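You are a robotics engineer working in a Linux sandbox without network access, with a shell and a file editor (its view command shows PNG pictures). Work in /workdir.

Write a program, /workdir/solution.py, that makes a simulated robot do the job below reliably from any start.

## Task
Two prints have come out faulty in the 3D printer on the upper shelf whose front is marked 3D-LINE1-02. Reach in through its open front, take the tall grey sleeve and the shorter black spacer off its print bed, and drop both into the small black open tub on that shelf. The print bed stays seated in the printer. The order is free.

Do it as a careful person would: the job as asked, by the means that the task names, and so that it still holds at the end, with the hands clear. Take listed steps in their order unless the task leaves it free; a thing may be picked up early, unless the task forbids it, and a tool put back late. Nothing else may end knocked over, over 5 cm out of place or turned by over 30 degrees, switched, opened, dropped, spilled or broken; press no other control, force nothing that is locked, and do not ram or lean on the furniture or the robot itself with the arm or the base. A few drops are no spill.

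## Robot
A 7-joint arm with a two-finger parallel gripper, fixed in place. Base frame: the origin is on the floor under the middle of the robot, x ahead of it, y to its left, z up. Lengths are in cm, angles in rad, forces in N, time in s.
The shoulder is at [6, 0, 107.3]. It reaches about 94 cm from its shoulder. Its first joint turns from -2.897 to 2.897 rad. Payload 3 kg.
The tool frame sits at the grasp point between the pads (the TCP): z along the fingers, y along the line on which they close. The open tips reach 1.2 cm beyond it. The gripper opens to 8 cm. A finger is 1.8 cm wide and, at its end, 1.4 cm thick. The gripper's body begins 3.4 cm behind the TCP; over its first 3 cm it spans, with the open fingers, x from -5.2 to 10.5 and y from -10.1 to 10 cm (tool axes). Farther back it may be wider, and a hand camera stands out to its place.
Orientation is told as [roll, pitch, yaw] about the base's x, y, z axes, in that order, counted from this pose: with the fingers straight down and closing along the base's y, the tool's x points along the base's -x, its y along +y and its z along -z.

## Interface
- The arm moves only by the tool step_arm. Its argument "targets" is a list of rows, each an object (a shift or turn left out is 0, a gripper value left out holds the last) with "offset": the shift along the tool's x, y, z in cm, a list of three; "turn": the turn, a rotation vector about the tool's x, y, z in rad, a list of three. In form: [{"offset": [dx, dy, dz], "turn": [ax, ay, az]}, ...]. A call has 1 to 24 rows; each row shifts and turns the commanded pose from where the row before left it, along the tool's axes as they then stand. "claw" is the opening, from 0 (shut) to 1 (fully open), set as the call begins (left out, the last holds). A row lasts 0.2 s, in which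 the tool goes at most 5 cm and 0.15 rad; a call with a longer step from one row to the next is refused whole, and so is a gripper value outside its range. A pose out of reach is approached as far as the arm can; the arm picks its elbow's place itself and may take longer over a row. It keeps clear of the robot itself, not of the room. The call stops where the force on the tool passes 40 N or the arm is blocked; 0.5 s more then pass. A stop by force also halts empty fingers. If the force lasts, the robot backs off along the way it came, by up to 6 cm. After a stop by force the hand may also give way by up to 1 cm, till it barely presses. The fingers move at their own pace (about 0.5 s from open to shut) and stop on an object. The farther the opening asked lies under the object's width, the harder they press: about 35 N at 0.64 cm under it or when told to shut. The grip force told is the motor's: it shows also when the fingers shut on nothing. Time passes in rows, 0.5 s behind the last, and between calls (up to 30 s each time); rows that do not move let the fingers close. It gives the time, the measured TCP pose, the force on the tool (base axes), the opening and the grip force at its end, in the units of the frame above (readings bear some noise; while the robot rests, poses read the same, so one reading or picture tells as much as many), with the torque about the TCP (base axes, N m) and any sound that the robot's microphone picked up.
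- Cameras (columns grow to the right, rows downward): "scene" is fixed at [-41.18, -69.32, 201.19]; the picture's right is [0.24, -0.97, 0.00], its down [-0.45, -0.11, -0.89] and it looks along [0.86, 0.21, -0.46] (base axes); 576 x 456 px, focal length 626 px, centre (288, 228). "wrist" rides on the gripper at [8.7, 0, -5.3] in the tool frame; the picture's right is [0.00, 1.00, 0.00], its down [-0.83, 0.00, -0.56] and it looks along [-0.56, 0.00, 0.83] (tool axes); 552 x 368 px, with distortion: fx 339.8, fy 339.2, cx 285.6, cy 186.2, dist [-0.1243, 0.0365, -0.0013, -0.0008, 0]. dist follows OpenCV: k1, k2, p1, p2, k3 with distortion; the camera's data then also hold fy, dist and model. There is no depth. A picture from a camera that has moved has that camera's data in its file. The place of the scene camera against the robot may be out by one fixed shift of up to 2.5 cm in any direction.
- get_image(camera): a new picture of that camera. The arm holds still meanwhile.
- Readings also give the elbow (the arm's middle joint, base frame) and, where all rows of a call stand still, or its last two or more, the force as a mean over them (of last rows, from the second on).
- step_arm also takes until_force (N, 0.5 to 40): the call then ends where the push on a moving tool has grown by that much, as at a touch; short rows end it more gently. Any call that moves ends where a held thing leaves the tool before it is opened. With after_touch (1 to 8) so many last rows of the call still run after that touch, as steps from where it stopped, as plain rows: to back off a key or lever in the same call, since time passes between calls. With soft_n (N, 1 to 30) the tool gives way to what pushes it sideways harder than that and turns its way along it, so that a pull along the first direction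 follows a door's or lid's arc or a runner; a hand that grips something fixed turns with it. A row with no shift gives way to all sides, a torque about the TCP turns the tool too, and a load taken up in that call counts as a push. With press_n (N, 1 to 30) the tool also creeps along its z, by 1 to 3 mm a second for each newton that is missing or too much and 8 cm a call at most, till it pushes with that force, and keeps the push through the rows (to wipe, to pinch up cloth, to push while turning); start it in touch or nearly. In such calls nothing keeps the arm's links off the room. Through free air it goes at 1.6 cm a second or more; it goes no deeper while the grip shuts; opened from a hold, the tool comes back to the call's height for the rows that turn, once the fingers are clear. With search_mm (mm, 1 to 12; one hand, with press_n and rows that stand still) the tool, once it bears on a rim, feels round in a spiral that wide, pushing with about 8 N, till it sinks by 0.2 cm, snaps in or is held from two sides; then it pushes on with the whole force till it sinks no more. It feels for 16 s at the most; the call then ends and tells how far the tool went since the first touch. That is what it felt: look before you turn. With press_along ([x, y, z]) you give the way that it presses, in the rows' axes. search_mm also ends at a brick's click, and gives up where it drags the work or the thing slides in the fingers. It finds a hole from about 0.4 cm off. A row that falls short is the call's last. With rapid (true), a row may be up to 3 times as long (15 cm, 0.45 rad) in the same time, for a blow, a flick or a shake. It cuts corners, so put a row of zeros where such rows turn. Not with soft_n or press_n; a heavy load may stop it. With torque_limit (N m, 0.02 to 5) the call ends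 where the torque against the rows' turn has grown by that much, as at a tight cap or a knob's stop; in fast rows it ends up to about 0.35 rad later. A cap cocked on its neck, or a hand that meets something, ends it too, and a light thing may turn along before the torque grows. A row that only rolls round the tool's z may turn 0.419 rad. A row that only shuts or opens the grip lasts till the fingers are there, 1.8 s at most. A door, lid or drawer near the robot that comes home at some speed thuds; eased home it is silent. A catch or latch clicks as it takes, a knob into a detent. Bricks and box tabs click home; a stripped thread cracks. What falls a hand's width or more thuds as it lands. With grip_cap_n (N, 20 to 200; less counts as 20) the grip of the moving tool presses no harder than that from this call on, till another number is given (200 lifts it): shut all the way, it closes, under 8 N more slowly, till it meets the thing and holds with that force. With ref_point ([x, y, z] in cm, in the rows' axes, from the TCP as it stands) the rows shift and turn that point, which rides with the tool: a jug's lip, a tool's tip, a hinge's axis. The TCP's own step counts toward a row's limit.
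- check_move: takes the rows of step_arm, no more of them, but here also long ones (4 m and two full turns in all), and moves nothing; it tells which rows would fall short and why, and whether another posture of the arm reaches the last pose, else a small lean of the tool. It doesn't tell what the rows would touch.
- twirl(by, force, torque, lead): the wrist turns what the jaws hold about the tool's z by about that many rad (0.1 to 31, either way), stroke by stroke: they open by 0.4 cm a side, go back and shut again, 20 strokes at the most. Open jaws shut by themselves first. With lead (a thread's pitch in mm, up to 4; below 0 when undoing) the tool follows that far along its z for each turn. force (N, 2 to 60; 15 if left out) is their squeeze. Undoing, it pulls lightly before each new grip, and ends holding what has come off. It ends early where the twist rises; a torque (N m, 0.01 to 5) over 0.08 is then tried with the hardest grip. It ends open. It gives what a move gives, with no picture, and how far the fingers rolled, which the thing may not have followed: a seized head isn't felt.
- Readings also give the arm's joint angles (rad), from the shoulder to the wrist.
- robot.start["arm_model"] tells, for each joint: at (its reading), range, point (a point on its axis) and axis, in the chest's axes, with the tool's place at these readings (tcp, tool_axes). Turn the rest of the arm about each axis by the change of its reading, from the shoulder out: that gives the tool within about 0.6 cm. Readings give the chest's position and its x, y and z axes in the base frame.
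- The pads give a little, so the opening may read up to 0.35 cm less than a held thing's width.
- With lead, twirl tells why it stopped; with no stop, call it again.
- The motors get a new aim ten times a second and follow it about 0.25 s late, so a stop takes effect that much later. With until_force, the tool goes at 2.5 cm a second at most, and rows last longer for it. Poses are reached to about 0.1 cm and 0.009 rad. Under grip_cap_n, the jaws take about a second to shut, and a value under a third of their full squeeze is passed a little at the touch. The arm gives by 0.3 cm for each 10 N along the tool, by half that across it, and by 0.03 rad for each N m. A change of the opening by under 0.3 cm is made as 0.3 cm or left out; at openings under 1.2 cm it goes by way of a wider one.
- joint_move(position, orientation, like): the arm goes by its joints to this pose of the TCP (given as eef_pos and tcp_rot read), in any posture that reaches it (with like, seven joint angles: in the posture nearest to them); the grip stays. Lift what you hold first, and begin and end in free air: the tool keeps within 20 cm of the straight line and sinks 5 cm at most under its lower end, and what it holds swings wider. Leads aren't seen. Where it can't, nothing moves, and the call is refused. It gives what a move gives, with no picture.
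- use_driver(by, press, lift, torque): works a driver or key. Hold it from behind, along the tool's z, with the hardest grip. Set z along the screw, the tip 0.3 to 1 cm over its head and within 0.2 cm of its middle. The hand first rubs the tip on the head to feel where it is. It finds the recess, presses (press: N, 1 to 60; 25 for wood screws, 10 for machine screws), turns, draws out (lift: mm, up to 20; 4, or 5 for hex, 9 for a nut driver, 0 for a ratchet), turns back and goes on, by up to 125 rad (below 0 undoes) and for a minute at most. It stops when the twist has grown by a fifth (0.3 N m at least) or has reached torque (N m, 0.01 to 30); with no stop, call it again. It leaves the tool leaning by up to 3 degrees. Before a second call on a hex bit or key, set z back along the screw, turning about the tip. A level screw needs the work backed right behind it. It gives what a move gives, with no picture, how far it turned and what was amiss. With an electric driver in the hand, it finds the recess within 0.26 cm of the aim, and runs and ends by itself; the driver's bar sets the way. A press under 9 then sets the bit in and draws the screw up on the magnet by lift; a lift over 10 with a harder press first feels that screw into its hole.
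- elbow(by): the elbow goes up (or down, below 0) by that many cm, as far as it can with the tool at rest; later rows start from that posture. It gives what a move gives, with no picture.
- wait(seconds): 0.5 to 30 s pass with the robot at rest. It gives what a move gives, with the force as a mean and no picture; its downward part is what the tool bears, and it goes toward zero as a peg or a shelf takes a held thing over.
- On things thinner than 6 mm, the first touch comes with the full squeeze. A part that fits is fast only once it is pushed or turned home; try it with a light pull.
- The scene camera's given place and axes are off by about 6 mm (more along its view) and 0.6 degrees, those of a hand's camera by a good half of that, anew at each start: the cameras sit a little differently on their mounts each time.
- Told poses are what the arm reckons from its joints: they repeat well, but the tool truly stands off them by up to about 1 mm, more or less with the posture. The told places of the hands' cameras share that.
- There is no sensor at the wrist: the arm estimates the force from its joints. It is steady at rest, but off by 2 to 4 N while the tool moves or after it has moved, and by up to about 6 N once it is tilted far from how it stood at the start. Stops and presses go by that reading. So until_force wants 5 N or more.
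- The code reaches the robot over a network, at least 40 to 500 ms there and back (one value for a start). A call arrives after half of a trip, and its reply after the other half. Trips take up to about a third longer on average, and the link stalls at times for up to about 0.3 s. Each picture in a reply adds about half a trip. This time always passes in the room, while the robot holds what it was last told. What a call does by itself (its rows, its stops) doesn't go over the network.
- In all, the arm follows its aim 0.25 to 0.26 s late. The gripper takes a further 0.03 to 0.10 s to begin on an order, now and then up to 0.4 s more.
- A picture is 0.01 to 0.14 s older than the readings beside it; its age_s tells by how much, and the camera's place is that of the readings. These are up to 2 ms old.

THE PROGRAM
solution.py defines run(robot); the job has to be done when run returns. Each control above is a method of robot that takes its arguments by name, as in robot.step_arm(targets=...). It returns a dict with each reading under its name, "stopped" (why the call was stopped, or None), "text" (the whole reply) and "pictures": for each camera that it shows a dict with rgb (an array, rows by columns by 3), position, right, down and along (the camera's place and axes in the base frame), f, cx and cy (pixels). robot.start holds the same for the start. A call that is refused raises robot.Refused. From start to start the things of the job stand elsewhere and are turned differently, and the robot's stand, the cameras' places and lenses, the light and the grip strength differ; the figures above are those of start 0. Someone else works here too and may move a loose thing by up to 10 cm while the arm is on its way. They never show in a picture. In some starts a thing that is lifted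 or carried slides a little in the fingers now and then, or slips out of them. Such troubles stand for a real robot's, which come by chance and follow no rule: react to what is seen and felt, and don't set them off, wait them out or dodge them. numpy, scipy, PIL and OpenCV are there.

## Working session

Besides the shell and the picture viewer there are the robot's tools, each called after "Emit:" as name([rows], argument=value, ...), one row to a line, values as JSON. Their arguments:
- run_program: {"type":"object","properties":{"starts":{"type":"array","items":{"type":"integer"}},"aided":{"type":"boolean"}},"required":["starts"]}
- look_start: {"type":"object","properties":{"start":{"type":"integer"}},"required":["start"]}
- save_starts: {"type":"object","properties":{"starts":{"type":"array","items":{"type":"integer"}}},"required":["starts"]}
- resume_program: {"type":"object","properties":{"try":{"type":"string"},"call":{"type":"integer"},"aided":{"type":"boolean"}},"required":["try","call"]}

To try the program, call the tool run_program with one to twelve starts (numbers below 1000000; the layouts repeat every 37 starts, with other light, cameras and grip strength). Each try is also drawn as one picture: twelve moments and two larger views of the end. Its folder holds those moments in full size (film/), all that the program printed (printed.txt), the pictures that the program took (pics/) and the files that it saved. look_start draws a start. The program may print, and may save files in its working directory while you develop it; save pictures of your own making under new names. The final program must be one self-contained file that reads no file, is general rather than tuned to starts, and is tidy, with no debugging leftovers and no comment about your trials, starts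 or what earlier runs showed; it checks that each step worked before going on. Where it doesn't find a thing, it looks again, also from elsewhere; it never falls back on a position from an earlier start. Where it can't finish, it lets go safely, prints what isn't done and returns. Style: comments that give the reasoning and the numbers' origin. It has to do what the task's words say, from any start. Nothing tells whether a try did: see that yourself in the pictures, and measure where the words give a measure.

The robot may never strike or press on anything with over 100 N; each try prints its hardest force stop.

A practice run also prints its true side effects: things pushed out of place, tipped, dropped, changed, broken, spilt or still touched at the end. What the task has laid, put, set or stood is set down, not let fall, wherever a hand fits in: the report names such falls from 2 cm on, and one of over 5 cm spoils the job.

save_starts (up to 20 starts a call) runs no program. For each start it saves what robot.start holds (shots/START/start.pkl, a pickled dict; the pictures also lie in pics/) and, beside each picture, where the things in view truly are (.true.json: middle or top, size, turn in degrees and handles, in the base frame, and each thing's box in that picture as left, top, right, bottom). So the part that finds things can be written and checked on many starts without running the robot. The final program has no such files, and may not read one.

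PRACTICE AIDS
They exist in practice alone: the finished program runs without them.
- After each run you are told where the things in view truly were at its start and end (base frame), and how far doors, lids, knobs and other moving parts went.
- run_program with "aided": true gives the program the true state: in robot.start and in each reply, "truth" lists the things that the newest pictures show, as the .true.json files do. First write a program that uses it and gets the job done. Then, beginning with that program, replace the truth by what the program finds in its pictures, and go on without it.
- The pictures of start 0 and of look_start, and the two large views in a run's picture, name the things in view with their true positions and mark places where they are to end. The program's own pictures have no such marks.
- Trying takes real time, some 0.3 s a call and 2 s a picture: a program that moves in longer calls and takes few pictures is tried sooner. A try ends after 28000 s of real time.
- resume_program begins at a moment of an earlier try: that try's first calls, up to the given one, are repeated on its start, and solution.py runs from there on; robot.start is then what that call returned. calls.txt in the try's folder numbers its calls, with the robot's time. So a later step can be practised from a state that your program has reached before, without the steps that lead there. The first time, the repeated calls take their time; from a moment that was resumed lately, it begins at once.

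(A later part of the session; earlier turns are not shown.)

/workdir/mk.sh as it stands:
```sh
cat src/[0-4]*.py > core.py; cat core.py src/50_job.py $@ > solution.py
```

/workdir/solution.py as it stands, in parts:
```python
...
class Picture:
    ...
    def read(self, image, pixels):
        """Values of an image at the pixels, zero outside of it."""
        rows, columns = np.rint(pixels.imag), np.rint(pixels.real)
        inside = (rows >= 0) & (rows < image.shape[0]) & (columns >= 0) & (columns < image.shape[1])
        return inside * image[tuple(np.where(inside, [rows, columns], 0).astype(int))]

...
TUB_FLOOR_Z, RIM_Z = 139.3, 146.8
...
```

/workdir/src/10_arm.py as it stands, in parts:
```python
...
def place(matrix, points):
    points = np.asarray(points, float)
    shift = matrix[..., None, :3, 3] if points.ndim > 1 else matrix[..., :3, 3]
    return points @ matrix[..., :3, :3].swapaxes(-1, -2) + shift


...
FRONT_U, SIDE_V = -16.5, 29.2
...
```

```bash
cd /workdir && sed -n 205,244p src/10_arm.py; cat src/00_head.py; cat src/50_job.py
```

```text
        outside = np.sqrt(np.maximum(x, 0) ** 2 + np.maximum(y, 0) ** 2 + np.maximum(z, 0) ** 2)
        nearest = np.minimum(nearest, outside + np.minimum(np.maximum(np.maximum(x, y), z), 0))
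    return nearest


# The robot's own mast with its head, in the base frame.
MAST = [box((-20.5, -14.5), (14.5, 20.5), (70, 165)), box((-24, -7), (10.5, 25), (154, 167))]

# ---------------------------------------------------------------------------------------------
# The furniture in the printer's frame: the origin is on the floor under the middle of the bed,
# u points into the printer, v to the left, z up. Sizes are measured with the hand camera.
# ---------------------------------------------------------------------------------------------

SHELF_Z, DECK_Z, BED_Z, ROOF_Z = 138.9, 144.7, 148.5, 175.5
FRONT_U, SIDE_V = -16.5, 29.2

FURNITURE = [
    box((-27, 40), (-49.3, 250), (130.5, SHELF_Z)),          # shelf with its front beam
    box((-27, 40), (-49.3, 250), (0, 92)),                   # what stands on the shelf below
    box((-26.5, -21.3), (-49.3, -42.5), (0, 250)),           # the rack's upright
    box((-33, -26), (-50, -46), (125, 135)),                 # hook on it
    box((-22, 40), (-47, -44), (138, 143.5)),                # level brace
    plank((-47.2, -44.2), (-22.2, 141), (12.4, 190), 2.6),   # slanted brace
    box((-300, 40), (-90, -50), (0, 250)),                   # lamp, wall and the next rack
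    box((-97, -74), (41, 62), (0, 100)),                     # post in the aisle
    box((-19, 30), (42, 70), (SHELF_Z, 175)),                # dry box
    box((-21, -18), (35, 38), (SHELF_Z, 143)),               # spare part on the shelf
    box((FRONT_U, 16.5), (-SIDE_V, SIDE_V), (SHELF_Z, DECK_Z)),
    box((-17.4, -16), (22.5, 25), (140, 143.5)),             # power switch
    box((-17, -16), (-25.8, -18.6), (140.6, 142.8)),         # start key and bed-down key
    box((-8, 8), (-16.5, 16.5), (147.6, BED_Z)),             # the bed, with its corners cut
    box((-7, 7), (-17.5, 17.5), (147.6, BED_Z)),
    box((-9.8, 9), (-13, 13), (DECK_Z, 148)),                # the bed's carrier
    box((-1.2, 1.2), (-19, 19), (DECK_Z, 148.4)),
    box((8.5, 16.5), (-SIDE_V, SIDE_V), (DECK_Z, ROOF_Z)),   # back wall with the bed's lift
    box((FRONT_U, 16.5), (-SIDE_V, SIDE_V), (168.3, ROOF_Z)),
    box((-10.7, -8.8), (-21.5, 21.5), (167.4, 169)),         # light bar under the roof
    box((-3.7, 3.7), (16.4, 24.6), (165.3, 169)),            # parked print head
] + [plank(v, *edge) for v in ((-SIDE_V, -27.9), (27.9, SIDE_V))  # side walls: slant and foot
     for edge in (((-3, 149.7), (2, 168.5), 12), ((-11, DECK_Z), (-3, 149.7), 5))]
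"""Take the grey sleeve and the black spacer off the bed of printer 3D-LINE1-02 and drop them in the tub.

The scene camera places the printer roughly. The arm then turns its hand so that the camera is on
top, and with that camera measures the printer, reads its marking and finds the tub and the prints.
The pictures have no depth, so each thing is found by fitting its known outline to their edges.
Each print is gripped from the front, carried low to the tub and let go in its mouth. If a print
is moved, slips or misses the tub, it is sought again and taken up from where it is.

The printer's opening is hardly taller than the hand, so each move is first played through on a
model of the arm and the furniture. Lengths are in cm; angles are in degrees, except for joints.
"""
from collections import namedtuple
from functools import partial

import cv2
import numpy as np
from scipy import ndimage
from scipy.optimize import least_squares
from scipy.spatial.transform import Rotation



# ---------------------------------------------------------------------------------------------
# The job
# ---------------------------------------------------------------------------------------------

# Views as (target, distance, yaw, pitch). The tub is seen from several sides, as it is black in
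# a dark corner. The deck and the shelf are where a print lands if it slips on the way.
TUB_VIEWS = [((-12, -37, 145), *view)
             for view in ((30, -40, 20), (25, -50, 30), (22, -35, 36), (22, -65, 36))]
BED_VIEWS = [((-3, 1, BED_Z), 26, 0, 16), ((-4, 12, BED_Z), 26, 15, 18), ((-4, -6, BED_Z), 24, -20, 20)]
DECK_VIEW = (-10, -19, DECK_Z), 26, -20, 22
SHELF_VIEW = (-21, -20, SHELF_Z), 30, -20, 30
BED_CORNER = (-6.3, -14.5)  # the last place over the bed on the way to the tub
GUARD = 12.0  # N; twice the error of the force that the arm estimates


class Job:
    def __init__(self, robot):
        self.robot, self.arm = robot, Arm(robot)
        self.mount = np.eye(4)        # how the hand camera sits off its told pose
        self.tub = None
        self.before = []              # pictures of bed, deck, shelf and tub before the first grip
        self.left = [SLEEVE, SPACER]  # the tall sleeve would be in the hand's way, so it goes first
        self.tries = []               # the prints that the hand has gone for so far
        self.places = {}              # frames of the prints that are left, as last seen
        self.sighted = {}             # how well they fit, if that is fresh enough to plan a grip on
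        self.sleeve_top = None        # where the sleeve's top is, once it stands in the tub
        self.held = None              # kind and frame, in the tool's frame, of the print in hand
        self.way_in = []              # the stops of the last grip

    def look(self, masked=True):
        """A picture of the hand camera in the printer's frame."""
        picture = Picture(self.robot.get_image(camera="wrist")["pictures"]["wrist"], self.arm.tool_in_base)
        picture.camera = np.linalg.inv(self.arm.printer) @ picture.camera @ self.mount
        return self.mask(picture) if masked else picture

    def mask(self, picture):
        """Leave the fingers and their load out of a picture."""
        for ball in finger_balls(self.arm.reading["grip_width"]) + self.arm.load:
            picture.hide(place(self.arm.tool, ball[:3]), 1.15 * ball[3])
        return picture

    def look_from(self, target, distance, yaw, pitch):
        if target[1] > -30:  # before the printer, the hand points halfway along the arm's bearing
            yaw += self.arm.bearing((0, 0)) / 2
        self.avoid()
        self.arm.go(plan_view(self.arm, np.array(target, float), distance, yaw, pitch))
        return self.look()

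    def look_again(self, earlier):
        """A picture from the stand of an earlier one, with what has changed outside the tub."""
        self.avoid()
        self.arm.go([np.linalg.inv(self.arm.printer) @ earlier.stand])
        for centre in grid([-1.2, 1.2], [-2.6, 0, 2.6], SHELF_Z + np.array([2, 4.5, 7])):
            earlier.hide(place(self.tub, centre), 2.0)
        picture = self.look()
        picture.compare(earlier)
        return picture

    def avoid(self, target=None):
        """Tell the arm of the loose things. Till the tub is found, it blocks that end of the shelf.

        Of the print to be gripped only the core counts: the hand's balls keep 1 cm to spare.
        """
        things = [box((-24, 6), (-44, -30), (SHELF_Z, RIM_Z))] if self.tub is None else tub_boxes(self.tub)
        for kind, frame in self.places.items():
            core = frame, np.array([0.4, 0.4, kind.length / 2 - 0.3])
            things.append(core if kind is target else print_box(kind, frame))
        self.arm.things = things

    def place_printer(self):
        """Place the printer roughly with the scene camera. Where it is hidden, the other printer
        on the shelf may show where it is; or it is the arm that hides it, which then ducks."""
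        picture = self.robot.start["pictures"]["scene"]
        for _ in range(3):
            for aside in (0, PRINTER_SPACING):
                printer, lead = find_printer(Picture(picture), aside)
                if lead > 0.18:
                    self.arm.printer = printer
                    return
            if self.arm.tool[2, 3] > SHOULDER[2] + 10:
                self.arm.follow([moved(self.arm.tool, -8 * UP)], guard=GUARD)
            picture = self.robot.get_image(camera="scene")["pictures"]["scene"]
        raise Trouble("the scene camera doesn't show the printer")

    def settle(self, pictures, search):
        """Correct the printer's frame and the camera's mount, if the pictures show the printer."""
        change, mount, share = register(pictures, search)
        if share < 0.55:
            return False
        self.arm.printer, self.mount = self.arm.printer @ change, self.mount @ mount
        for picture in pictures:
            picture.camera = np.linalg.inv(change) @ picture.camera @ mount
        return True

    def survey(self):
        """Measure the printer with the hand camera, read its marking, find the tub and the prints."""
        self.place_printer()
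        self.avoid()
        self.arm.unfold()
        for turn in (-12, 24, None):
            front = self.look()
            if self.settle([front], search=6):
                whole, last_sign = read_marking(front, np.eye(4))
                if whole > 0.6 and last_sign > 0.45:
                    break
            if turn is None:
                raise Trouble("no printer marked 3D-LINE1-02 is in view")
            tool = backed(self.arm.tool, 2)
            self.arm.follow([pose(tool[:3, 3], turned("z", turn) @ tool[:3, :3])], guard=GUARD)
        pictures = [self.look_from(*view) for view in (SHELF_VIEW, *TUB_VIEWS[:2], DECK_VIEW, BED_VIEWS[0])]
        if not self.settle([front, *pictures], search=0.5):
            raise Trouble("the pictures of the printer don't agree")
        shelf, *beside, deck, bed = pictures
        self.before = [bed, deck, shelf, beside[0]]
        self.seek_tub(beside)
        self.note_prints(bed)
        for kind, frame in self.places.items():  # what the prints hide can't be compared later
            for ball in print_balls(kind, frame):
                bed.hide(np.array(ball[:3]), 1.25 * ball[3])

    def seek_tub(self, pictures):
        """Find the tub in the pictures, adding views from elsewhere till its place is clear."""
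        for view in TUB_VIEWS[::-1] + [None]:
            tub = find_tub(pictures[-3:], self.tub)
            if tub is not None:
                self.tub = tub
                return
            if view is None:
                raise Trouble("the tub isn't to be seen")
            pictures.append(self.look_from(*view))

    def note_prints(self, picture):
        """Note where the picture shows prints better than those before it did."""
        finders = [find_on_bed] if picture.compared is None else [find_on_bed, find_fallen]
        for kind in self.left:
            for find in finders:
                if self.sighted.get(kind, 0) < SURE:
                    frame, share = find(kind, picture)
                    if share > self.sighted.get(kind, LIKELY):
                        self.places[kind], self.sighted[kind] = frame, share

    def seek_prints(self):
        """Look round till all prints that are left are sighted: one unseen might get knocked."""
        for view in self.before + BED_VIEWS[1:]:
            if all(self.sighted.get(kind, 0) >= SURE for kind in self.left):
                return
            try:
                self.note_prints(self.look_again(view) if view in self.before else self.look_from(*view))
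            except NoWay:
                continue

    def choose_grip(self):
        """The first print that can be seen and reached, and its grip. After three tries at one
        print, the other has its turn."""
        self.seek_prints()
        trouble = NoWay("no print that is left is to be seen")
        for kind in sorted(self.left, key=lambda kind: self.tries.count(kind) // 3):
            if kind in self.sighted:
                self.avoid(kind)
                try:
                    return kind, plan_grip(self.arm, kind, self.places[kind])
                except NoWay as no_way:
                    trouble = no_way
        self.sighted = {}
        raise trouble

    def sight(self, kind, tolerance):
        """Measure a print again from close by; it has to be within the tolerance (cm) of its place."""
        former = self.places.pop(kind)
        frame, share = find_again(kind, former, self.look())
        if share < 0.5:
            raise Trouble(f"the {kind.name} is no longer where it was")
        self.places[kind] = frame
        parallel = abs(frame[:3, 2] @ former[:3, 2]) > np.cos(np.radians(10))
        if apart(frame, former)[0] > tolerance or not parallel:
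            self.sighted = dict.fromkeys(self.places, SURE)
            raise Trouble(f"the {kind.name} is off the place that its grip was planned for")
        return frame

    def pick(self, kind, grip):
        """Take a print. It is sighted three times on the way in, as someone may move it."""
        arm, (ready, above, at) = self.arm, grip.stops
        planned, shift, self.sighted = self.places[kind], np.zeros(3), {}
        self.tries.append(kind)
        arm.set_jaws(grip.opening)
        arm.go(grip.stops)
        for leg in ([], [between(ready, above, 2)[0]], [above, at]):
            arm.follow([moved(stop, shift) for stop in leg], 1.0, GUARD)
            shift = (self.sight(kind, 0.4 if leg else 0.8) - planned)[:3, 3]
        self.way_in = [moved(stop, shift) for stop in grip.stops]
        arm.set_jaws(0)
        self.hold(kind, seated(np.linalg.inv(arm.tool) @ self.places.pop(kind)))
        arm.follow([self.way_in[1]], 0.5, GUARD + 3)

    def hold(self, kind, frame):
        """Note how a print sits in the jaws, and check that their opening agrees."""
        # The pads give by up to 0.35 cm; on the foot ring they stand 0.6 cm wider.
        width = kind.length if abs(frame[1, 2]) > 0.7 else 2 * kind.radius
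        if not -0.5 < self.arm.reading["grip_width"] - width < 0.9:
            self.held, self.arm.load = None, []
            raise Trouble(f"the jaws don't hold the {kind.name}")
        self.held, self.arm.load = (kind, frame), print_balls(kind, frame)

    def carry(self):
        """Keep low over the bed as far as it goes, so that a print that slips doesn't fall far."""
        arm, tool = self.arm, self.arm.tool
        if floor_under(*tool[:2, 3]) != BED_Z or tool[1, 3] < BED_CORNER[1] + 3:
            return
        self.avoid()
        yaw = np.degrees(np.arctan2(tool[1, 2], tool[0, 2]))
        corners = [pose((*BED_CORNER, tool[2, 3]), turned("z", wish - yaw) @ tool[:3, :3])
                   for wish in arm.bearing(BED_CORNER) / 2 + np.array([-12, -25, 0])]
        slack = arm.foresee(between(tool, np.array(corners), 12))[0].min(1)
        if slack.max() > -0.1:
            arm.follow([corners[np.minimum(slack, 0.2).argmax()]])

    def taken(self):
        """The place in the tub that is the other print's. The first goes to the far end, which
        leaves the easier end to the second."""
        to_tub = np.linalg.inv(self.tub)
        if self.sleeve_top is not None:
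            return place(to_tub, self.sleeve_top)[:2]
        near = np.sign(place(to_tub @ np.linalg.inv(self.arm.printer), SHOULDER)[1])
        return np.array([0, 2.7 * (near if len(self.left) > 1 else -near)])

    def aim(self):
        """Bring the held print before the tub, and give the stops from there into its mouth.

        A look from there tells whether the tub is still in place and the print has slid.
        """
        arm, kind = self.arm, self.held[0]
        for _ in range(4):
            self.avoid()
            tub, held = self.tub, self.held[1]
            stops = plan_release(arm, kind, held, tub, self.taken())
            arm.go(stops, room=0.8)
            picture = self.look(masked=False)
            seen = np.linalg.inv(arm.tool) @ find_held(kind, arm.tool @ held, picture)
            slid = apart(seen, held)[0] > 0.5
            self.hold(kind, seen if slid else held)
            self.seek_tub([self.mask(picture)])
            shift, turn = (self.tub - tub)[:3, 3], abs(self.tub[:3, 0] @ tub[:3, 1])
            if not slid and np.linalg.norm(shift) < 0.6 and turn < 0.08:
                if apart(arm.tool, stops[0])[0] > 1:  # the load hid the tub: it was seen from elsewhere
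                    arm.go(stops, room=0.8)
                return [moved(stop, shift) for stop in stops]
        raise Trouble("the tub or the print doesn't stay in its place")

    def drop(self):
        """Let the held print go in the tub's mouth, draw back and check where it went."""
        kind, (before, over, inside) = self.held[0], self.aim()
        self.arm.follow([over, inside], 1.0, GUARD)
        self.hold(*self.held)
        self.let_go()
        self.arm.follow([over, before], 1.0, GUARD)
        self.arm.set_jaws(8)
        self.check_tub(kind)
        self.left.remove(kind)

    def let_go(self):
        self.arm.set_jaws(min(self.arm.reading["grip_width"] + LET_GO, 8))
        self.held, self.arm.load = None, []

    def check_tub(self, kind):
        """Check a drop. Only a standing sleeve shows in the dark of the tub; otherwise a print
        counts as in when it is neither caught in the tub's mouth nor on the shelf around."""
        pictures = [self.look()]
        self.seek_tub(pictures)
        near = pictures[-1]
        if kind is SLEEVE or SLEEVE not in self.left:
            sleeve = find_in_tub(near, self.tub)
            self.sleeve_top = None if sleeve is None else place(sleeve, SLEEVE.length / 2 * UP)
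            if sleeve is not None:
                if kind is SLEEVE:
                    return
                near.hide(self.sleeve_top, SLEEVE.radius)
        far = self.look_again(self.before[-1])
        frame, share = find_perched(kind, [near, far], self.tub)
        if share < (LIKELY + SURE) / 2:
            frame, share = find_fallen(kind, far)
        if share > LIKELY:
            self.places[kind], self.sighted = frame, {kind: share}
            raise Trouble(f"the {kind.name} has missed the tub")

    def recover(self):
        """After a hitch: if the jaws are empty, open them and draw back the way they point."""
        arm = self.arm
        arm.reading = self.robot.wait(seconds=2)  # what moves comes to rest
        if self.held and arm.reading["grip_width"] > 1.0:
            return
        self.held, arm.load = None, []
        arm.set_jaws(max(arm.reading["grip_width"], 6))
        self.avoid()
        ways = np.array([between(arm.tool, backed(arm.tool, 7, slope), 5) for slope in (25, 10, 0, 45)])
        slack = np.minimum(arm.foresee(ways)[0], 0.5).sum(1)
        arm.follow([ways[slack.argmax(), -1]], 1.0, GUARD)

    def clear_bed(self):
        """Bring the prints to the tub one by one, taking up again after each hitch."""
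        patience, upset = 10, False
        while self.left:
            try:
                if upset:
                    self.recover()
                    upset = False
                if not self.held:
                    self.pick(*self.choose_grip())
                    self.carry()
                self.drop()
            except Trouble as trouble:
                # A search that found no way is unlikely to find one next time.
                upset = not isinstance(trouble, NoWay)
                patience -= 1 if upset else 4
                if patience <= 0:
                    raise
                print(f"Trying again: {trouble}.")

    def withdraw(self):
        """End with empty jaws and the hand clear. A print still in hand is set down where it stood."""
        self.avoid()
        if self.held:
            ready, above, at = self.way_in
            self.arm.go([above, at], room=0.5)
            self.arm.follow([at], 0.5, GUARD)
            self.let_go()
            self.arm.follow([above, ready], 1.0, GUARD)
        if self.tub is not None:
            self.arm.go(plan_view(self.arm, np.array([-12, -20, DECK_Z]), 38, -25, 20))


def run(robot):
    job = Job(robot)
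    try:
        job.survey()
        job.clear_bed()
    except (Trouble, robot.Refused) as trouble:
        print(f"Giving up: {trouble}.")
    try:
        job.withdraw()
    except (Trouble, robot.Refused) as trouble:
        print(f"The hand isn't clear: {trouble}.")
    for kind in job.left:
        print(f"Not done: the {kind.name} isn't known to be in the tub.")
```

```bash
cd /workdir && cat src/40_plan.py; cat src/32_printer.py
```

```text
# ---------------------------------------------------------------------------------------------
# Where the hand looks from, takes a print and leaves it
# ---------------------------------------------------------------------------------------------

CAMERA_IN_TOOL = np.array([8.7, 0.0, -5.3])
LIFT = 0.7    # clears the bed, and leaves the camera its room under the roof
LET_GO = 1.5  # the jaws open by this much more than a print's width, which passes its foot ring


def print_box(kind, frame):
    return frame, np.array([kind.foot_radius, kind.foot_radius, kind.length / 2])


def tub_boxes(tub):
    """The tub's four walls."""
    (x, y), z = TUB_HALF, (SHELF_Z, RIM_Z)
    walls = [box((side * x, side * (x - TUB_WALL)), (-y, y), z) for side in (-1, 1)]
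    walls += [box((-x, x), (side * y, side * (y - TUB_WALL)), z) for side in (-1, 1)]
    return [(tub @ frame, half) for frame, half in walls]


def print_balls(kind, frame):
    """Balls inside a print's outline, along its axis."""
    reach = kind.length / 2 - kind.radius
    centres = place(frame, np.linspace(-reach, reach, 4)[:, None] * UP)
    return [(*centre, kind.radius) for centre in centres]


def backed(tools, way, slope=0.0):
    """The poses drawn back against the way that the fingers point, level or rising by the slope."""
    ahead = tools[..., :3, 2] * (1, 1, 0)
    ahead /= np.linalg.norm(ahead, axis=-1, keepdims=True)
    slope = np.radians(slope)[..., None]
    return moved(tools, way * (np.sin(slope) * UP - np.cos(slope) * ahead))


def seated(frame):
    """A print's frame, in the tool's, once the jaws have centred it and squared it up."""
    axis = frame[:3, 2]
    square = axis * ((0, 1, 0) if abs(axis[1]) > 0.7 else (1, 0, 1))
    turn = Rotation.from_rotvec(np.cross(axis, square / np.linalg.norm(square)))
    return pose(frame[:3, 3] * (1, 0, 1), turn.as_matrix() @ frame[:3, :3])


def plan_view(arm, target, distance, yaw, pitch):
    """A pose near the wished one from which the hand camera sees the target over the fingers."""
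    wish, spread = np.array([distance, yaw, pitch, 0, 8]), np.array([4, 15, 8, 8, 5])

    def moves(options):
        distance, yaw, pitch, aside, below = options.T
        # The camera's axis dips 34 degrees more than the fingers do.
        sight = hand((0, 0, 0), yaw + aside, pitch + 34 - below)[:, :3, 2]
        stand = hand(target - distance[:, None] * sight, yaw, pitch) @ pose(-CAMERA_IN_TOOL)
        return [stand], -np.square((options - wish) / spread).sum(1) / 2, np.inf

    return arm.choose([Family(moves, wish, spread, arm.opening)], 2.0, "look").stops


def plan_grip(arm, kind, frame):
    """The best grip of a print: a stop 7 cm before it, one just over the grip, and the grip.

    On the bed the hand comes in level, as the roof leaves the camera only about 2 cm; a dip near
    27 degrees keeps the gripper's body off the bed and the wrist under the roof. Where reach or
    room run short, the print is taken nearer its top and nearer the fingertips.
    """
    axis = frame[:3, 2] * (1 if frame[2, 2] > 0 else -1)
    easy_yaw, standing = arm.bearing(frame[:3, 3]) / 2, axis[2] > 0.95

    def family(width, play, wish, spread, reach):
        """Options hold yaw, pitch, the place along the axis, how far the TCP stays short of the
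        axis, and the slope of the way in. Reach limits how far each may be from the wish."""
        def moves(options):
            options = np.clip(options, *(np.add(wish, side) for side in np.transpose(reach)))
            yaw, pitch, along, short, slope = options.T
            # Over a lying print the TCP stays 0.7 cm higher, so that the tips clear the floor.
            grips = hand(frame[:3, 3] + along[:, None] * axis + (not standing) * 0.7 * UP, yaw, pitch)
            grips = moved(grips, -short[:, None] * grips[:, :3, 2])
            above = moved(grips, LIFT * UP)
            cost = np.square((options - wish) / spread).sum(1) / 6 + np.square((yaw - easy_yaw) / 60)
            return [backed(above, 7, slope), above, grips], play - cost, np.inf

        return Family(moves, wish, spread, min(width + play, 8))

    def level(turn):
        """The yaw nearest the easy one at which the hand points along a lying print, plus turn."""
        return easy_yaw + (np.degrees(np.arctan2(axis[1], axis[0])) + turn - easy_yaw + 90) % 180 - 90

    # At most, the pads cover the last centimetre of a print and their ends pass its axis by 0.5 cm.
    last, families = kind.length / 2 - 1.2, []
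    for play in (3.6, 1.6):
        if standing:
            families.append(family(2 * kind.radius, play, (easy_yaw, 27, 1, 0, 0), (15, 6, 0.4, 0.2, 8),
                                   [(-90, 90), (-30, 40), (-1.5, last), (0, 0.7), (0, 60)]))
        else:
            # The jaws close level and square a lying print up: on its flanks by as much as the
            # play allows, on its ends by 10 degrees.
            skew = 12 + 5 * play
            families.append(family(2 * kind.radius, play, (level(0), 45, 0, 0, 35), (10, 12, 0.8, 0.1, 15),
                                   [(-skew, skew), (-30, 40), (-last, last), (0, 0.2), (-35, 40)]))
            families.append(family(kind.length, play, (level(90), 45, 0, 0, 35), (4, 12, 0.1, 0.1, 15),
                                   [(-10, 10), (-30, 40), (0, 0), (0, 0.2), (-35, 40)]))
    return arm.choose(families, 1.0, f"grip the {kind.name}")


def plan_release(arm, kind, held, tub, taken):
    """Stops that bring the held print into the tub's mouth: before it, over it and in it.

    The print keeps off the place (x, y in the tub's frame) that is taken by the other one:
    if its foot caught the top of the standing sleeve, it could jam between that and the rim.
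    """
    spine = place(held, np.array([-0.5, 0, 0.5])[:, None] * kind.length * UP)  # foot, middle, top
    radii = np.array([kind.foot_radius, kind.radius, kind.radius])
    # The opened fingers are as wide as the mouth and would wedge in it, so their tips stay over it.
    opening = min(arm.opening + LET_GO, 8)
    tips = grid([-0.9, 0.9], np.array([-1, 1]) * (opening / 2 + 1.4), [1.2])

    def moves(options, least_gap):
        tools = hand(options[:, :3], *options[:, 3:].T)
        in_tub = np.linalg.inv(tub) @ tools
        points, axis = place(in_tub, spine), (in_tub @ held)[:, :3, 2]
        across = np.sqrt(1 - np.clip(axis, -1, 1) ** 2)  # how far a ring reaches along each axis
        lean, to_wall = across[:, 2], TUB_HALF - TUB_WALL - np.abs(points[..., :2])
        margins = (to_wall - radii[:, None] * across[:, None, :2]).min(-1)
        gap = (np.linalg.norm(points[..., :2] - taken, axis=-1) - radii).min(-1) - SLEEVE.radius
        lowest = points[..., 2].min(-1) - lean * kind.foot_radius
        over = moved(tools, np.maximum(RIM_Z + 1.2 - lowest, 0.1)[:, None] * UP)
        # A centimetre of room all round comes first; then a short fall and an upright print.
        wall = margins.min(-1)
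        value = 8 * (np.minimum(np.minimum(wall, gap), 1.1) + 0.1 * wall + 0.15 * gap
                     - 0.15 * points[:, 1, 2] - 2 * lean ** 2)
        # If need be, the upper end overhangs the rim: with the rest well inside, the print tips in.
        margins[np.arange(len(tools)), np.where(axis[:, 2] > 0, 2, 0)] += 2.5 * lean
        # The places of tub and print are each known to about 0.15 cm.
        margin = np.min([margins.min(-1) - 0.4 * lean, place(tools, tips)[..., 2].min(-1) - RIM_Z], 0) - 0.35
        return [backed(moved(over, 1.5 * UP), 6), over, tools], value, np.minimum(margin, gap - least_gap)

    def choose(least_gap):
        away, spread = -1.5 * np.sign(taken[1]), (1, 1, 1, 12, 8, 8)
        wishes = [(*place(tub, (0, y, RIM_Z + 3)), yaw, 28, 0)
                  for y, yaw in ((away, -35), (away, -65), (-away, -50))]
        families = [Family(partial(moves, least_gap=least_gap), wish, spread, opening) for wish in wishes]
        return arm.choose(families, 0.8, "get over the tub").stops

    try:
        return choose(0.4)
    except NoWay:  # a foot that meets the sleeve's edge mostly glances off
        return choose(-np.inf)


def mirrored(corners):
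    return np.concatenate([strokes(np.multiply(corners, (1, side, 1))) for side in (-1, 1)])


# The printer's outlines: the bed, the display's lit field, the base's front and the side walls.
BODY_EDGES = np.concatenate([
    oblong((-8, 8), (-17.45, 17.45), BED_Z, chamfer=1.5),
    oblong((-15.35, -11.05), (-5.05, 5.05), 144.85, chamfer=0.2, spacing=0.5),
    mirrored([(FRONT_U, 0, 139.45), (FRONT_U, 27.7, 139.45)]),
    mirrored([(FRONT_U, 0, 144.65), (FRONT_U, 27.7, 144.65)]),
    mirrored([(-15, SIDE_V, 144.7), (-11, SIDE_V, 144.6), (-2.8, SIDE_V, 149.5), (2.3, SIDE_V, 168.5)])])
# The grid printed on the bed has 7 by 3 fields.
GRID_EDGES = np.concatenate(
    [strokes([(-4.6, v, BED_Z), (6.4, v, BED_Z)]) for v in np.linspace(-13.9, 13.9, 8)]
    + [strokes([(u, -13.9, BED_Z), (u, 13.9, BED_Z)]) for u in np.linspace(-4.6, 6.4, 4)])
# The roof with the round badge on its front.
ROOF_EDGES = np.concatenate([
    oblong((FRONT_U, 16.5), (-SIDE_V, SIDE_V), ROOF_Z, chamfer=1.5),
    mirrored([(FRONT_U, 0, 168.5), (FRONT_U, 27.7, 168.5), (FRONT_U, 27.7, ROOF_Z)]),
    mirrored([(-15, SIDE_V, 168.5), (2, SIDE_V, 168.5)]),
    laid(pose((FRONT_U, 0, 172), turned("y", 90)), ring(2.0, 0))])


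# The marking 3D-LINE1-02 on the base's front: where each sign begins (v), and its strokes in mm.
SIGNS = [
    (14.07, [(0, 25), (5, 30), (14, 30), (19, 26), (17, 18), (9, 16), (18, 13), (20, 7), (16, 0), (6, 0),
             (0, 6)]),
    (11.0, [(0, 0), (0, 30), (13, 30), (22, 26), (25, 16), (22, 5), (13, 0), (0, 0)]),
    (7.8, [(0, 11), (11, 11)]),
    (5.8, [(0, 31), (0, 0), (19, 0)]),
    (3.0, [(0, 31), (0, -1)]),
    (1.67, [(0, -1), (0, 31), (23, 0), (23, 31)]),
    (-1.9, [(23, 30), (0, 30), (0, 0), (24, 0)]), (-1.9, [(0, 16), (22, 16)]),
    (-5.03, [(1, 25), (11, 30), (11, 0)]), (-5.03, [(0, 0), (20, 0)]),
    (-7.6, [(0, 11), (11, 11)]),
    (-9.4, [(10, 31), (2, 27), (0, 15), (2, 3), (10, -1), (17, 3), (19, 15), (17, 27), (10, 31)]),
    (-12.17, [(0, 25), (4, 30), (13, 31), (18, 25), (16, 18), (4, 8), (0, 0), (20, 0)])]
MARKING = [strokes([(FRONT_U, v - x / 10, 140.43 + y / 10) for x, y in corners], 0.4)
           for v, corners in SIGNS]


def read_marking(picture, printer):
    """Shares of the marking's strokes that are darker than both sides: of all, and of the last 2."""
    samples = np.concatenate(MARKING)
    aside = 55 * np.cross(samples[:, 1] - samples[:, 0], (1, 0, 0))  # 0.55 cm, clear of the ink
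    shifts = grid([0], *2 * [np.arange(-0.9, 1, 0.15)])[:, None]
    left, middle, right = (picture.sample(picture.grey, picture.project(place(printer, points + shifts)))
                           for points in (samples[:, 0] + aside, samples[:, 0], samples[:, 0] - aside))
    inked = (middle > 0) & (middle < 0.9 * np.minimum(left, right))
    inked = inked[inked.sum(1).argmax()]
    return inked.mean(), inked[-len(MARKING[-1]):].mean()


def find_printer(picture, aside):
    """The printer's frame as the scene camera sees it, and its lead over the next best place.

    What is sought in the picture is a printer of its type that stands that far (cm) to its left.
    """
    edges = np.concatenate([BODY_EDGES, ROOF_EDGES])
    # Anywhere within the arm's reach, with its open front toward the robot. The height is free
    # because the camera's given place may be out by 3 cm.
    options = grid(np.arange(-20, 111, 2.5), np.arange(-100, 101, 2.5), [-1.5, 1.5], np.arange(-36, 37, 4))
    offsets = options[:, :2] - SHOULDER[:2]
    options[:, 3] += np.degrees(np.arctan2(offsets[:, 1], offsets[:, 0]))
    options = options[np.abs(np.linalg.norm(offsets, axis=1) - 65) < 30]
    options[:, :3] = place(flat_pose(*options.T), (0, aside, 0))

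    def score(options, blur=6):
        return picture.support(laid(flat_pose(*options.T), edges[::4]), blur).mean(1)

    guesses = [evolve(lambda options: score(options, 3), guess, (2, 2, 1.5, 2), rounds=6)
               for guess in best_of(options, score, 30, (5, 5, 5, 8))]
    results = []
    for guess, _ in sorted(guesses, key=lambda guess: -guess[1])[:12]:
        found, share = fit([picture], lambda x, _: laid(flat_pose(*x), edges), guess, (3, 3, 3, 3), (6, 3))
        results.append((found, share + read_marking(picture, flat_pose(*found))[0]))
    best, match = best_fit(results)
    rival = max([0.5] + [match for found, match in results if np.linalg.norm(found - best) > 10])
    return flat_pose(*best[:2], 0, best[3]) @ pose((0, -aside, 0)), match - rival


def nudge(parameters):
    """A small change of pose from three shifts (cm) and three turns (degrees)."""
    return pose(parameters[:3], Rotation.from_rotvec(np.radians(parameters[3:])).as_matrix())


def register(pictures, search):
    """Where the hand camera's pictures show the printer, and how the camera sits on its mount.

    Both are given as changes to what the pictures' camera poses assume. The printer is sought
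    that many cm around. Also gives the share of the outline in view that fits.
    """
    edges = np.concatenate([BODY_EDGES, GRID_EDGES])

    def score(options):
        samples = laid(flat_pose(*options.T), edges[::3])
        return sum(picture.support(samples, 4).mean(1) for picture in pictures)

    def outline(x, picture):
        mount = picture.camera @ np.linalg.inv(nudge(x[3:])) @ np.linalg.inv(picture.camera)
        return laid(mount @ flat_pose(x[0], x[1], 0, x[2]), edges)

    steps = np.arange(-search, search + 0.1, 0.5)
    guesses = best_of(grid(steps, steps, [0], steps[::2]), score, 3, 1.5)
    # The mount is out by about 0.35 cm and 0.35 degrees.
    spread = np.r_[2, 2, 2, np.full(6, 0.35)]
    found, share = best_fit(fit(pictures, outline, np.r_[u, v, yaw, np.zeros(6)], spread, (10, 5, 2.5))
                            for u, v, _, yaw in guesses)
    in_view = np.mean([picture.read(picture.free, picture.project(edges[:, 0])) for picture in pictures])
    return flat_pose(*found[:2], 0, found[2]), nudge(found[3:]), share / max(in_view, 0.1)
```

```bash
cd /workdir && python - <<'E'
p='src/10_arm.py'; s=open(p).read()
s=s.replace("FRONT_U, SIDE_V = -16.5, 29.2\n","FRONT_U, SIDE_V = -16.5, 29.2\nPRINTER_SPACING = 104.8  # the shelf's other printer stands that far to the left\n"); open(p,'w').write(s)
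p='src/40_plan.py'; s=open(p).read()
old="        margin = np.min([margins.min(-1) - 0.4 * lean, place(tools, tips)[..., 2].min(-1) - RIM_Z], 0) - 0.35\n"
new="        over_rim = place(tools, tips)[..., 2].min(-1) - RIM_Z\n        margin = np.minimum(margins.min(-1) - 0.4 * lean, over_rim) - 0.35\n"
assert old in s
s=s.replace(old,new); open(p,'w').write(s)
E
cat > names.py <<'E'
"""crude undefined / unused name check"""
import ast, builtins, sys, symtable
src=open(sys.argv[1]).read()
top=symtable.symtable(src,'f','exec')
defined={s.get_name() for s in top.get_symbols() if s.is_assigned() or s.is_imported() or s.is_namespace()}
used=set()
def walk(t):
    for s in t.get_symbols():
        if s.is_referenced() and (s.is_global() or t is top):
            used.add(s.get_name())
            if s.get_name() not in defined and not hasattr(builtins,s.get_name()):
                print('undefined',s.get_name(),'in',t.get_name())
        if t is not top and s.is_local() and not s.is_referenced() and not s.is_parameter() and s.get_name()!='_':
            free=any(s.get_name() in [x.get_name() for x in c.get_symbols() if x.is_free()] for c in t.get_children())
            if not free: print('unused local',s.get_name(),'in',t.get_name())
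    for c in t.get_children(): walk(c)
walk(top)
print('unused globals',sorted(defined-used))
tree=ast.parse(src)
attrs={n.attr for n in ast.walk(tree) if isinstance(n,ast.Attribute) and isinstance(n.ctx,ast.Load)}
for c in ast.walk(tree):
    if isinstance(c,ast.ClassDef):
        for f in c.body:
            if isinstance(f,ast.FunctionDef) and f.name not in attrs and not f.name.startswith('__'): print('unused method',c.name,f.name)
E
sh mk.sh; python names.py solution.py; sh mk.sh devlog.py; cat devlog.py; awk 'length>108 {print FILENAME": "FNR": "length}' src/*.py
```

```text
unused local __init__ in Arm
unused local joints in Arm
unused local tool_in_base in Arm
unused local tool in Arm
unused local bearing in Arm
unused local slack in Arm
unused local foresee in Arm
unused local elbow_places in Arm
unused local command in Arm
unused local follow in Arm
unused local set_jaws in Arm
unused local best_move in Arm
unused local choose in Arm
unused local route in Arm
unused local go in Arm
unused local unfold in Arm
unused local frames in slack
unused local joints in choose
unused local __init__ in Picture
unused local project in Picture
unused local hide in Picture
unused local compare in Picture
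unused local trace in Picture
unused local read in Picture
unused local sample in Picture
unused local support in Picture
unused local meet in Picture
unused local flanks in print_edges
unused local side in print_edges
unused local pixels in colour
unused local frames in score
unused local refine in find_tub
unused local same in find_tub
unused local x in tub_boxes
unused local y in tub_boxes
unused local z in tub_boxes
unused local spread in choose
unused local __init__ in Job
unused local look in Job
unused local mask in Job
unused local look_from in Job
unused local look_again in Job
unused local avoid in Job
unused local place_printer in Job
unused local settle in Job
unused local survey in Job
unused local seek_tub in Job
unused local note_prints in Job
unused local seek_prints in Job
unused local choose_grip in Job
unused local sight in Job
unused local pick in Job
unused local hold in Job
unused local carry in Job
unused local taken in Job
unused local aim in Job
unused local drop in Job
unused local let_go in Job
unused local check_tub in Job
unused local recover in Job
unused local clear_bed in Job
unused local withdraw in Job
unused local shift in pick
unused local yaw in carry
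unused globals ['run']


# ---- development logger (not part of the final program)
import pickle, sys
np.set_printoptions(suppress=True, precision=2, linewidth=200)
_run = run
class _Spy:
    def __init__(s, robot):
        s.r = robot; s.start = robot.start; s.Refused = robot.Refused; s.log = []; s.last = robot.start; s.job = None
    def __getattr__(s, name):
        f = getattr(s.r, name)
        def g(**k):
            r = f(**k)
            if name == 'get_image':
                j = s.job; fr = sys._getframe(1); tags = []
                while fr and len(tags) < 3: tags.append(fr.f_code.co_name); fr = fr.f_back
                t = r.get('truth'); t = t if isinstance(t, list) or t is None else t['things']
                s.log.append(dict(tag='<'.join(tags[1:]), cam=r['pictures'][k['camera']], truth=t, G=j.arm.printer, mount=j.mount, load=j.arm.load, held=j.held and (j.held[0].name, j.held[1]),
                                  tub=j.tub, reading={a: b for a, b in s.last.items() if a not in ('pictures', 'truth')}))
            else:
                s.last = r
                if r.get('stopped') or 'sound' in r: print('  !', r.get('stopped'), r.get('sound'), 't', r['clock'], s.job.arm.tool[:3, 3], 'now', (np.linalg.inv(s.job.arm.printer) @ [*r['eef_pos'], 1])[:3])
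            return r
        return g
_init = Job.__init__
def _new(self, robot):
    robot.job = self; _init(self, robot)
Job.__init__ = _new
def run(robot):
    spy = _Spy(robot)
    try: _run(spy)
    finally: pickle.dump(spy.log, open('log.pkl', 'wb'))
```

Emit:
run_program(starts=[120], aided=true)

```text
start 120: the program ran to its end; ended at 162 s after 62 calls; force stops 0; side effects: none; picture: runs/039_start120/film.png
truly, at the start (base frame, cm): purge tub middle [16.7, -73.5, 142.8], turned -138.0 degrees; upper right dry box latch middle [80.2, -6.5, 165.0], turned to 0.0 degrees (shut 0.0, open 80.0)
truly, at the end (base frame, cm): printed sleeve middle [16.5, -73.0, 140.6], turned 55.0 degrees; purge tub middle [17.1, -72.9, 142.8], turned -136.0 degrees; upper right printer start key middle [25.9, -59.0, 141.7], slid to -0.0 (shut 0.0, open 0.2); upper right printer bed-down key middle [22.5, -62.4, 141.7], slid to -0.0 (shut 0.0, open 0.2); upper right printer top lid middle [50.7, -55.8, 175.2], turned to -0.0 degrees (shut 0.0, open 100.0); print bed middle [51.5, -56.6, 148.1], turned -135.0 degrees; upper right printer middle [51.5, -56.6, 157.2], turned -135.0 degrees; upper right printer bed lift middle [54.1, -59.2, 146.6], slid to -0.0 (shut -0.2, open 16.9)
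truly, parts that move: upper right dry box latch turns from 0 (shut) to 80 (open) degrees: 0 at the start, 0 to 0 on the way, 0 at the end; upper right printer top lid turns from 0 (shut) to 100 (open) degrees: -0 at the start, -0 to -0 on the way, -0 at the end; upper right printer bed lift slides from -2 (shut) to 169 (open) mm: -0 at the start, -0 to -0 on the way, -0 at the end; upper right printer power switch turns from -11 (shut) to 11 (open) degrees: 11 at the start, 11 to 11 on the way, 11 at the end; upper right printer start key slides from 0 (shut) to 2 (open) mm: -0 at the start, -0 to -0 on the way, -0 at the end; upper right printer bed-down key slides from 0 (shut) to 2 (open) mm: -0 at the start, -0 to -0 on the way, -0 at the end
Trying again: the black spacer is no longer where it was.
```

```bash
cd /workdir && python summ.py 039; cat summ.py
```

```text
039_start120 9 21  sleeve [ -0.5   0.3 140.6] t93 spacer [  1.1   2.8 143. ] t27 | si si si ai ch lo lo si lo si si si ai ch lo | Trying again: the black spacer is no longer where it was. 
from data import *
import sys
np.set_printoptions(suppress=True,precision=1,linewidth=200)
for d in sorted(glob.glob(f'runs/{sys.argv[1]}_*')):
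    d=os.path.basename(d)
    try:L=newlog(d)
    except Exception: print(d,'no log');continue
    last={}
    for e in L:
        if e['truth']:
            K=truth_in(e,e['G'])
            for k,v in K.items(): last[k]=v
    s=''
    if 'tub' in last:
        T=np.linalg.inv(flat_pose(*last['tub'][0][:2],0,last['tub'][1]))
        for k in('sleeve','spacer'):
            if k in last: s+=f" {k} {place(T,last[k][0])} t{last[k][1]}"
    print(d,int(d.split('start')[1])%37,len(L),s,'|',' '.join(e['tag'].split('<')[0][:2] for e in L[6:]),'|',open(f'runs/{d}/printed.txt').read().replace('\n',' ')[:400])
```

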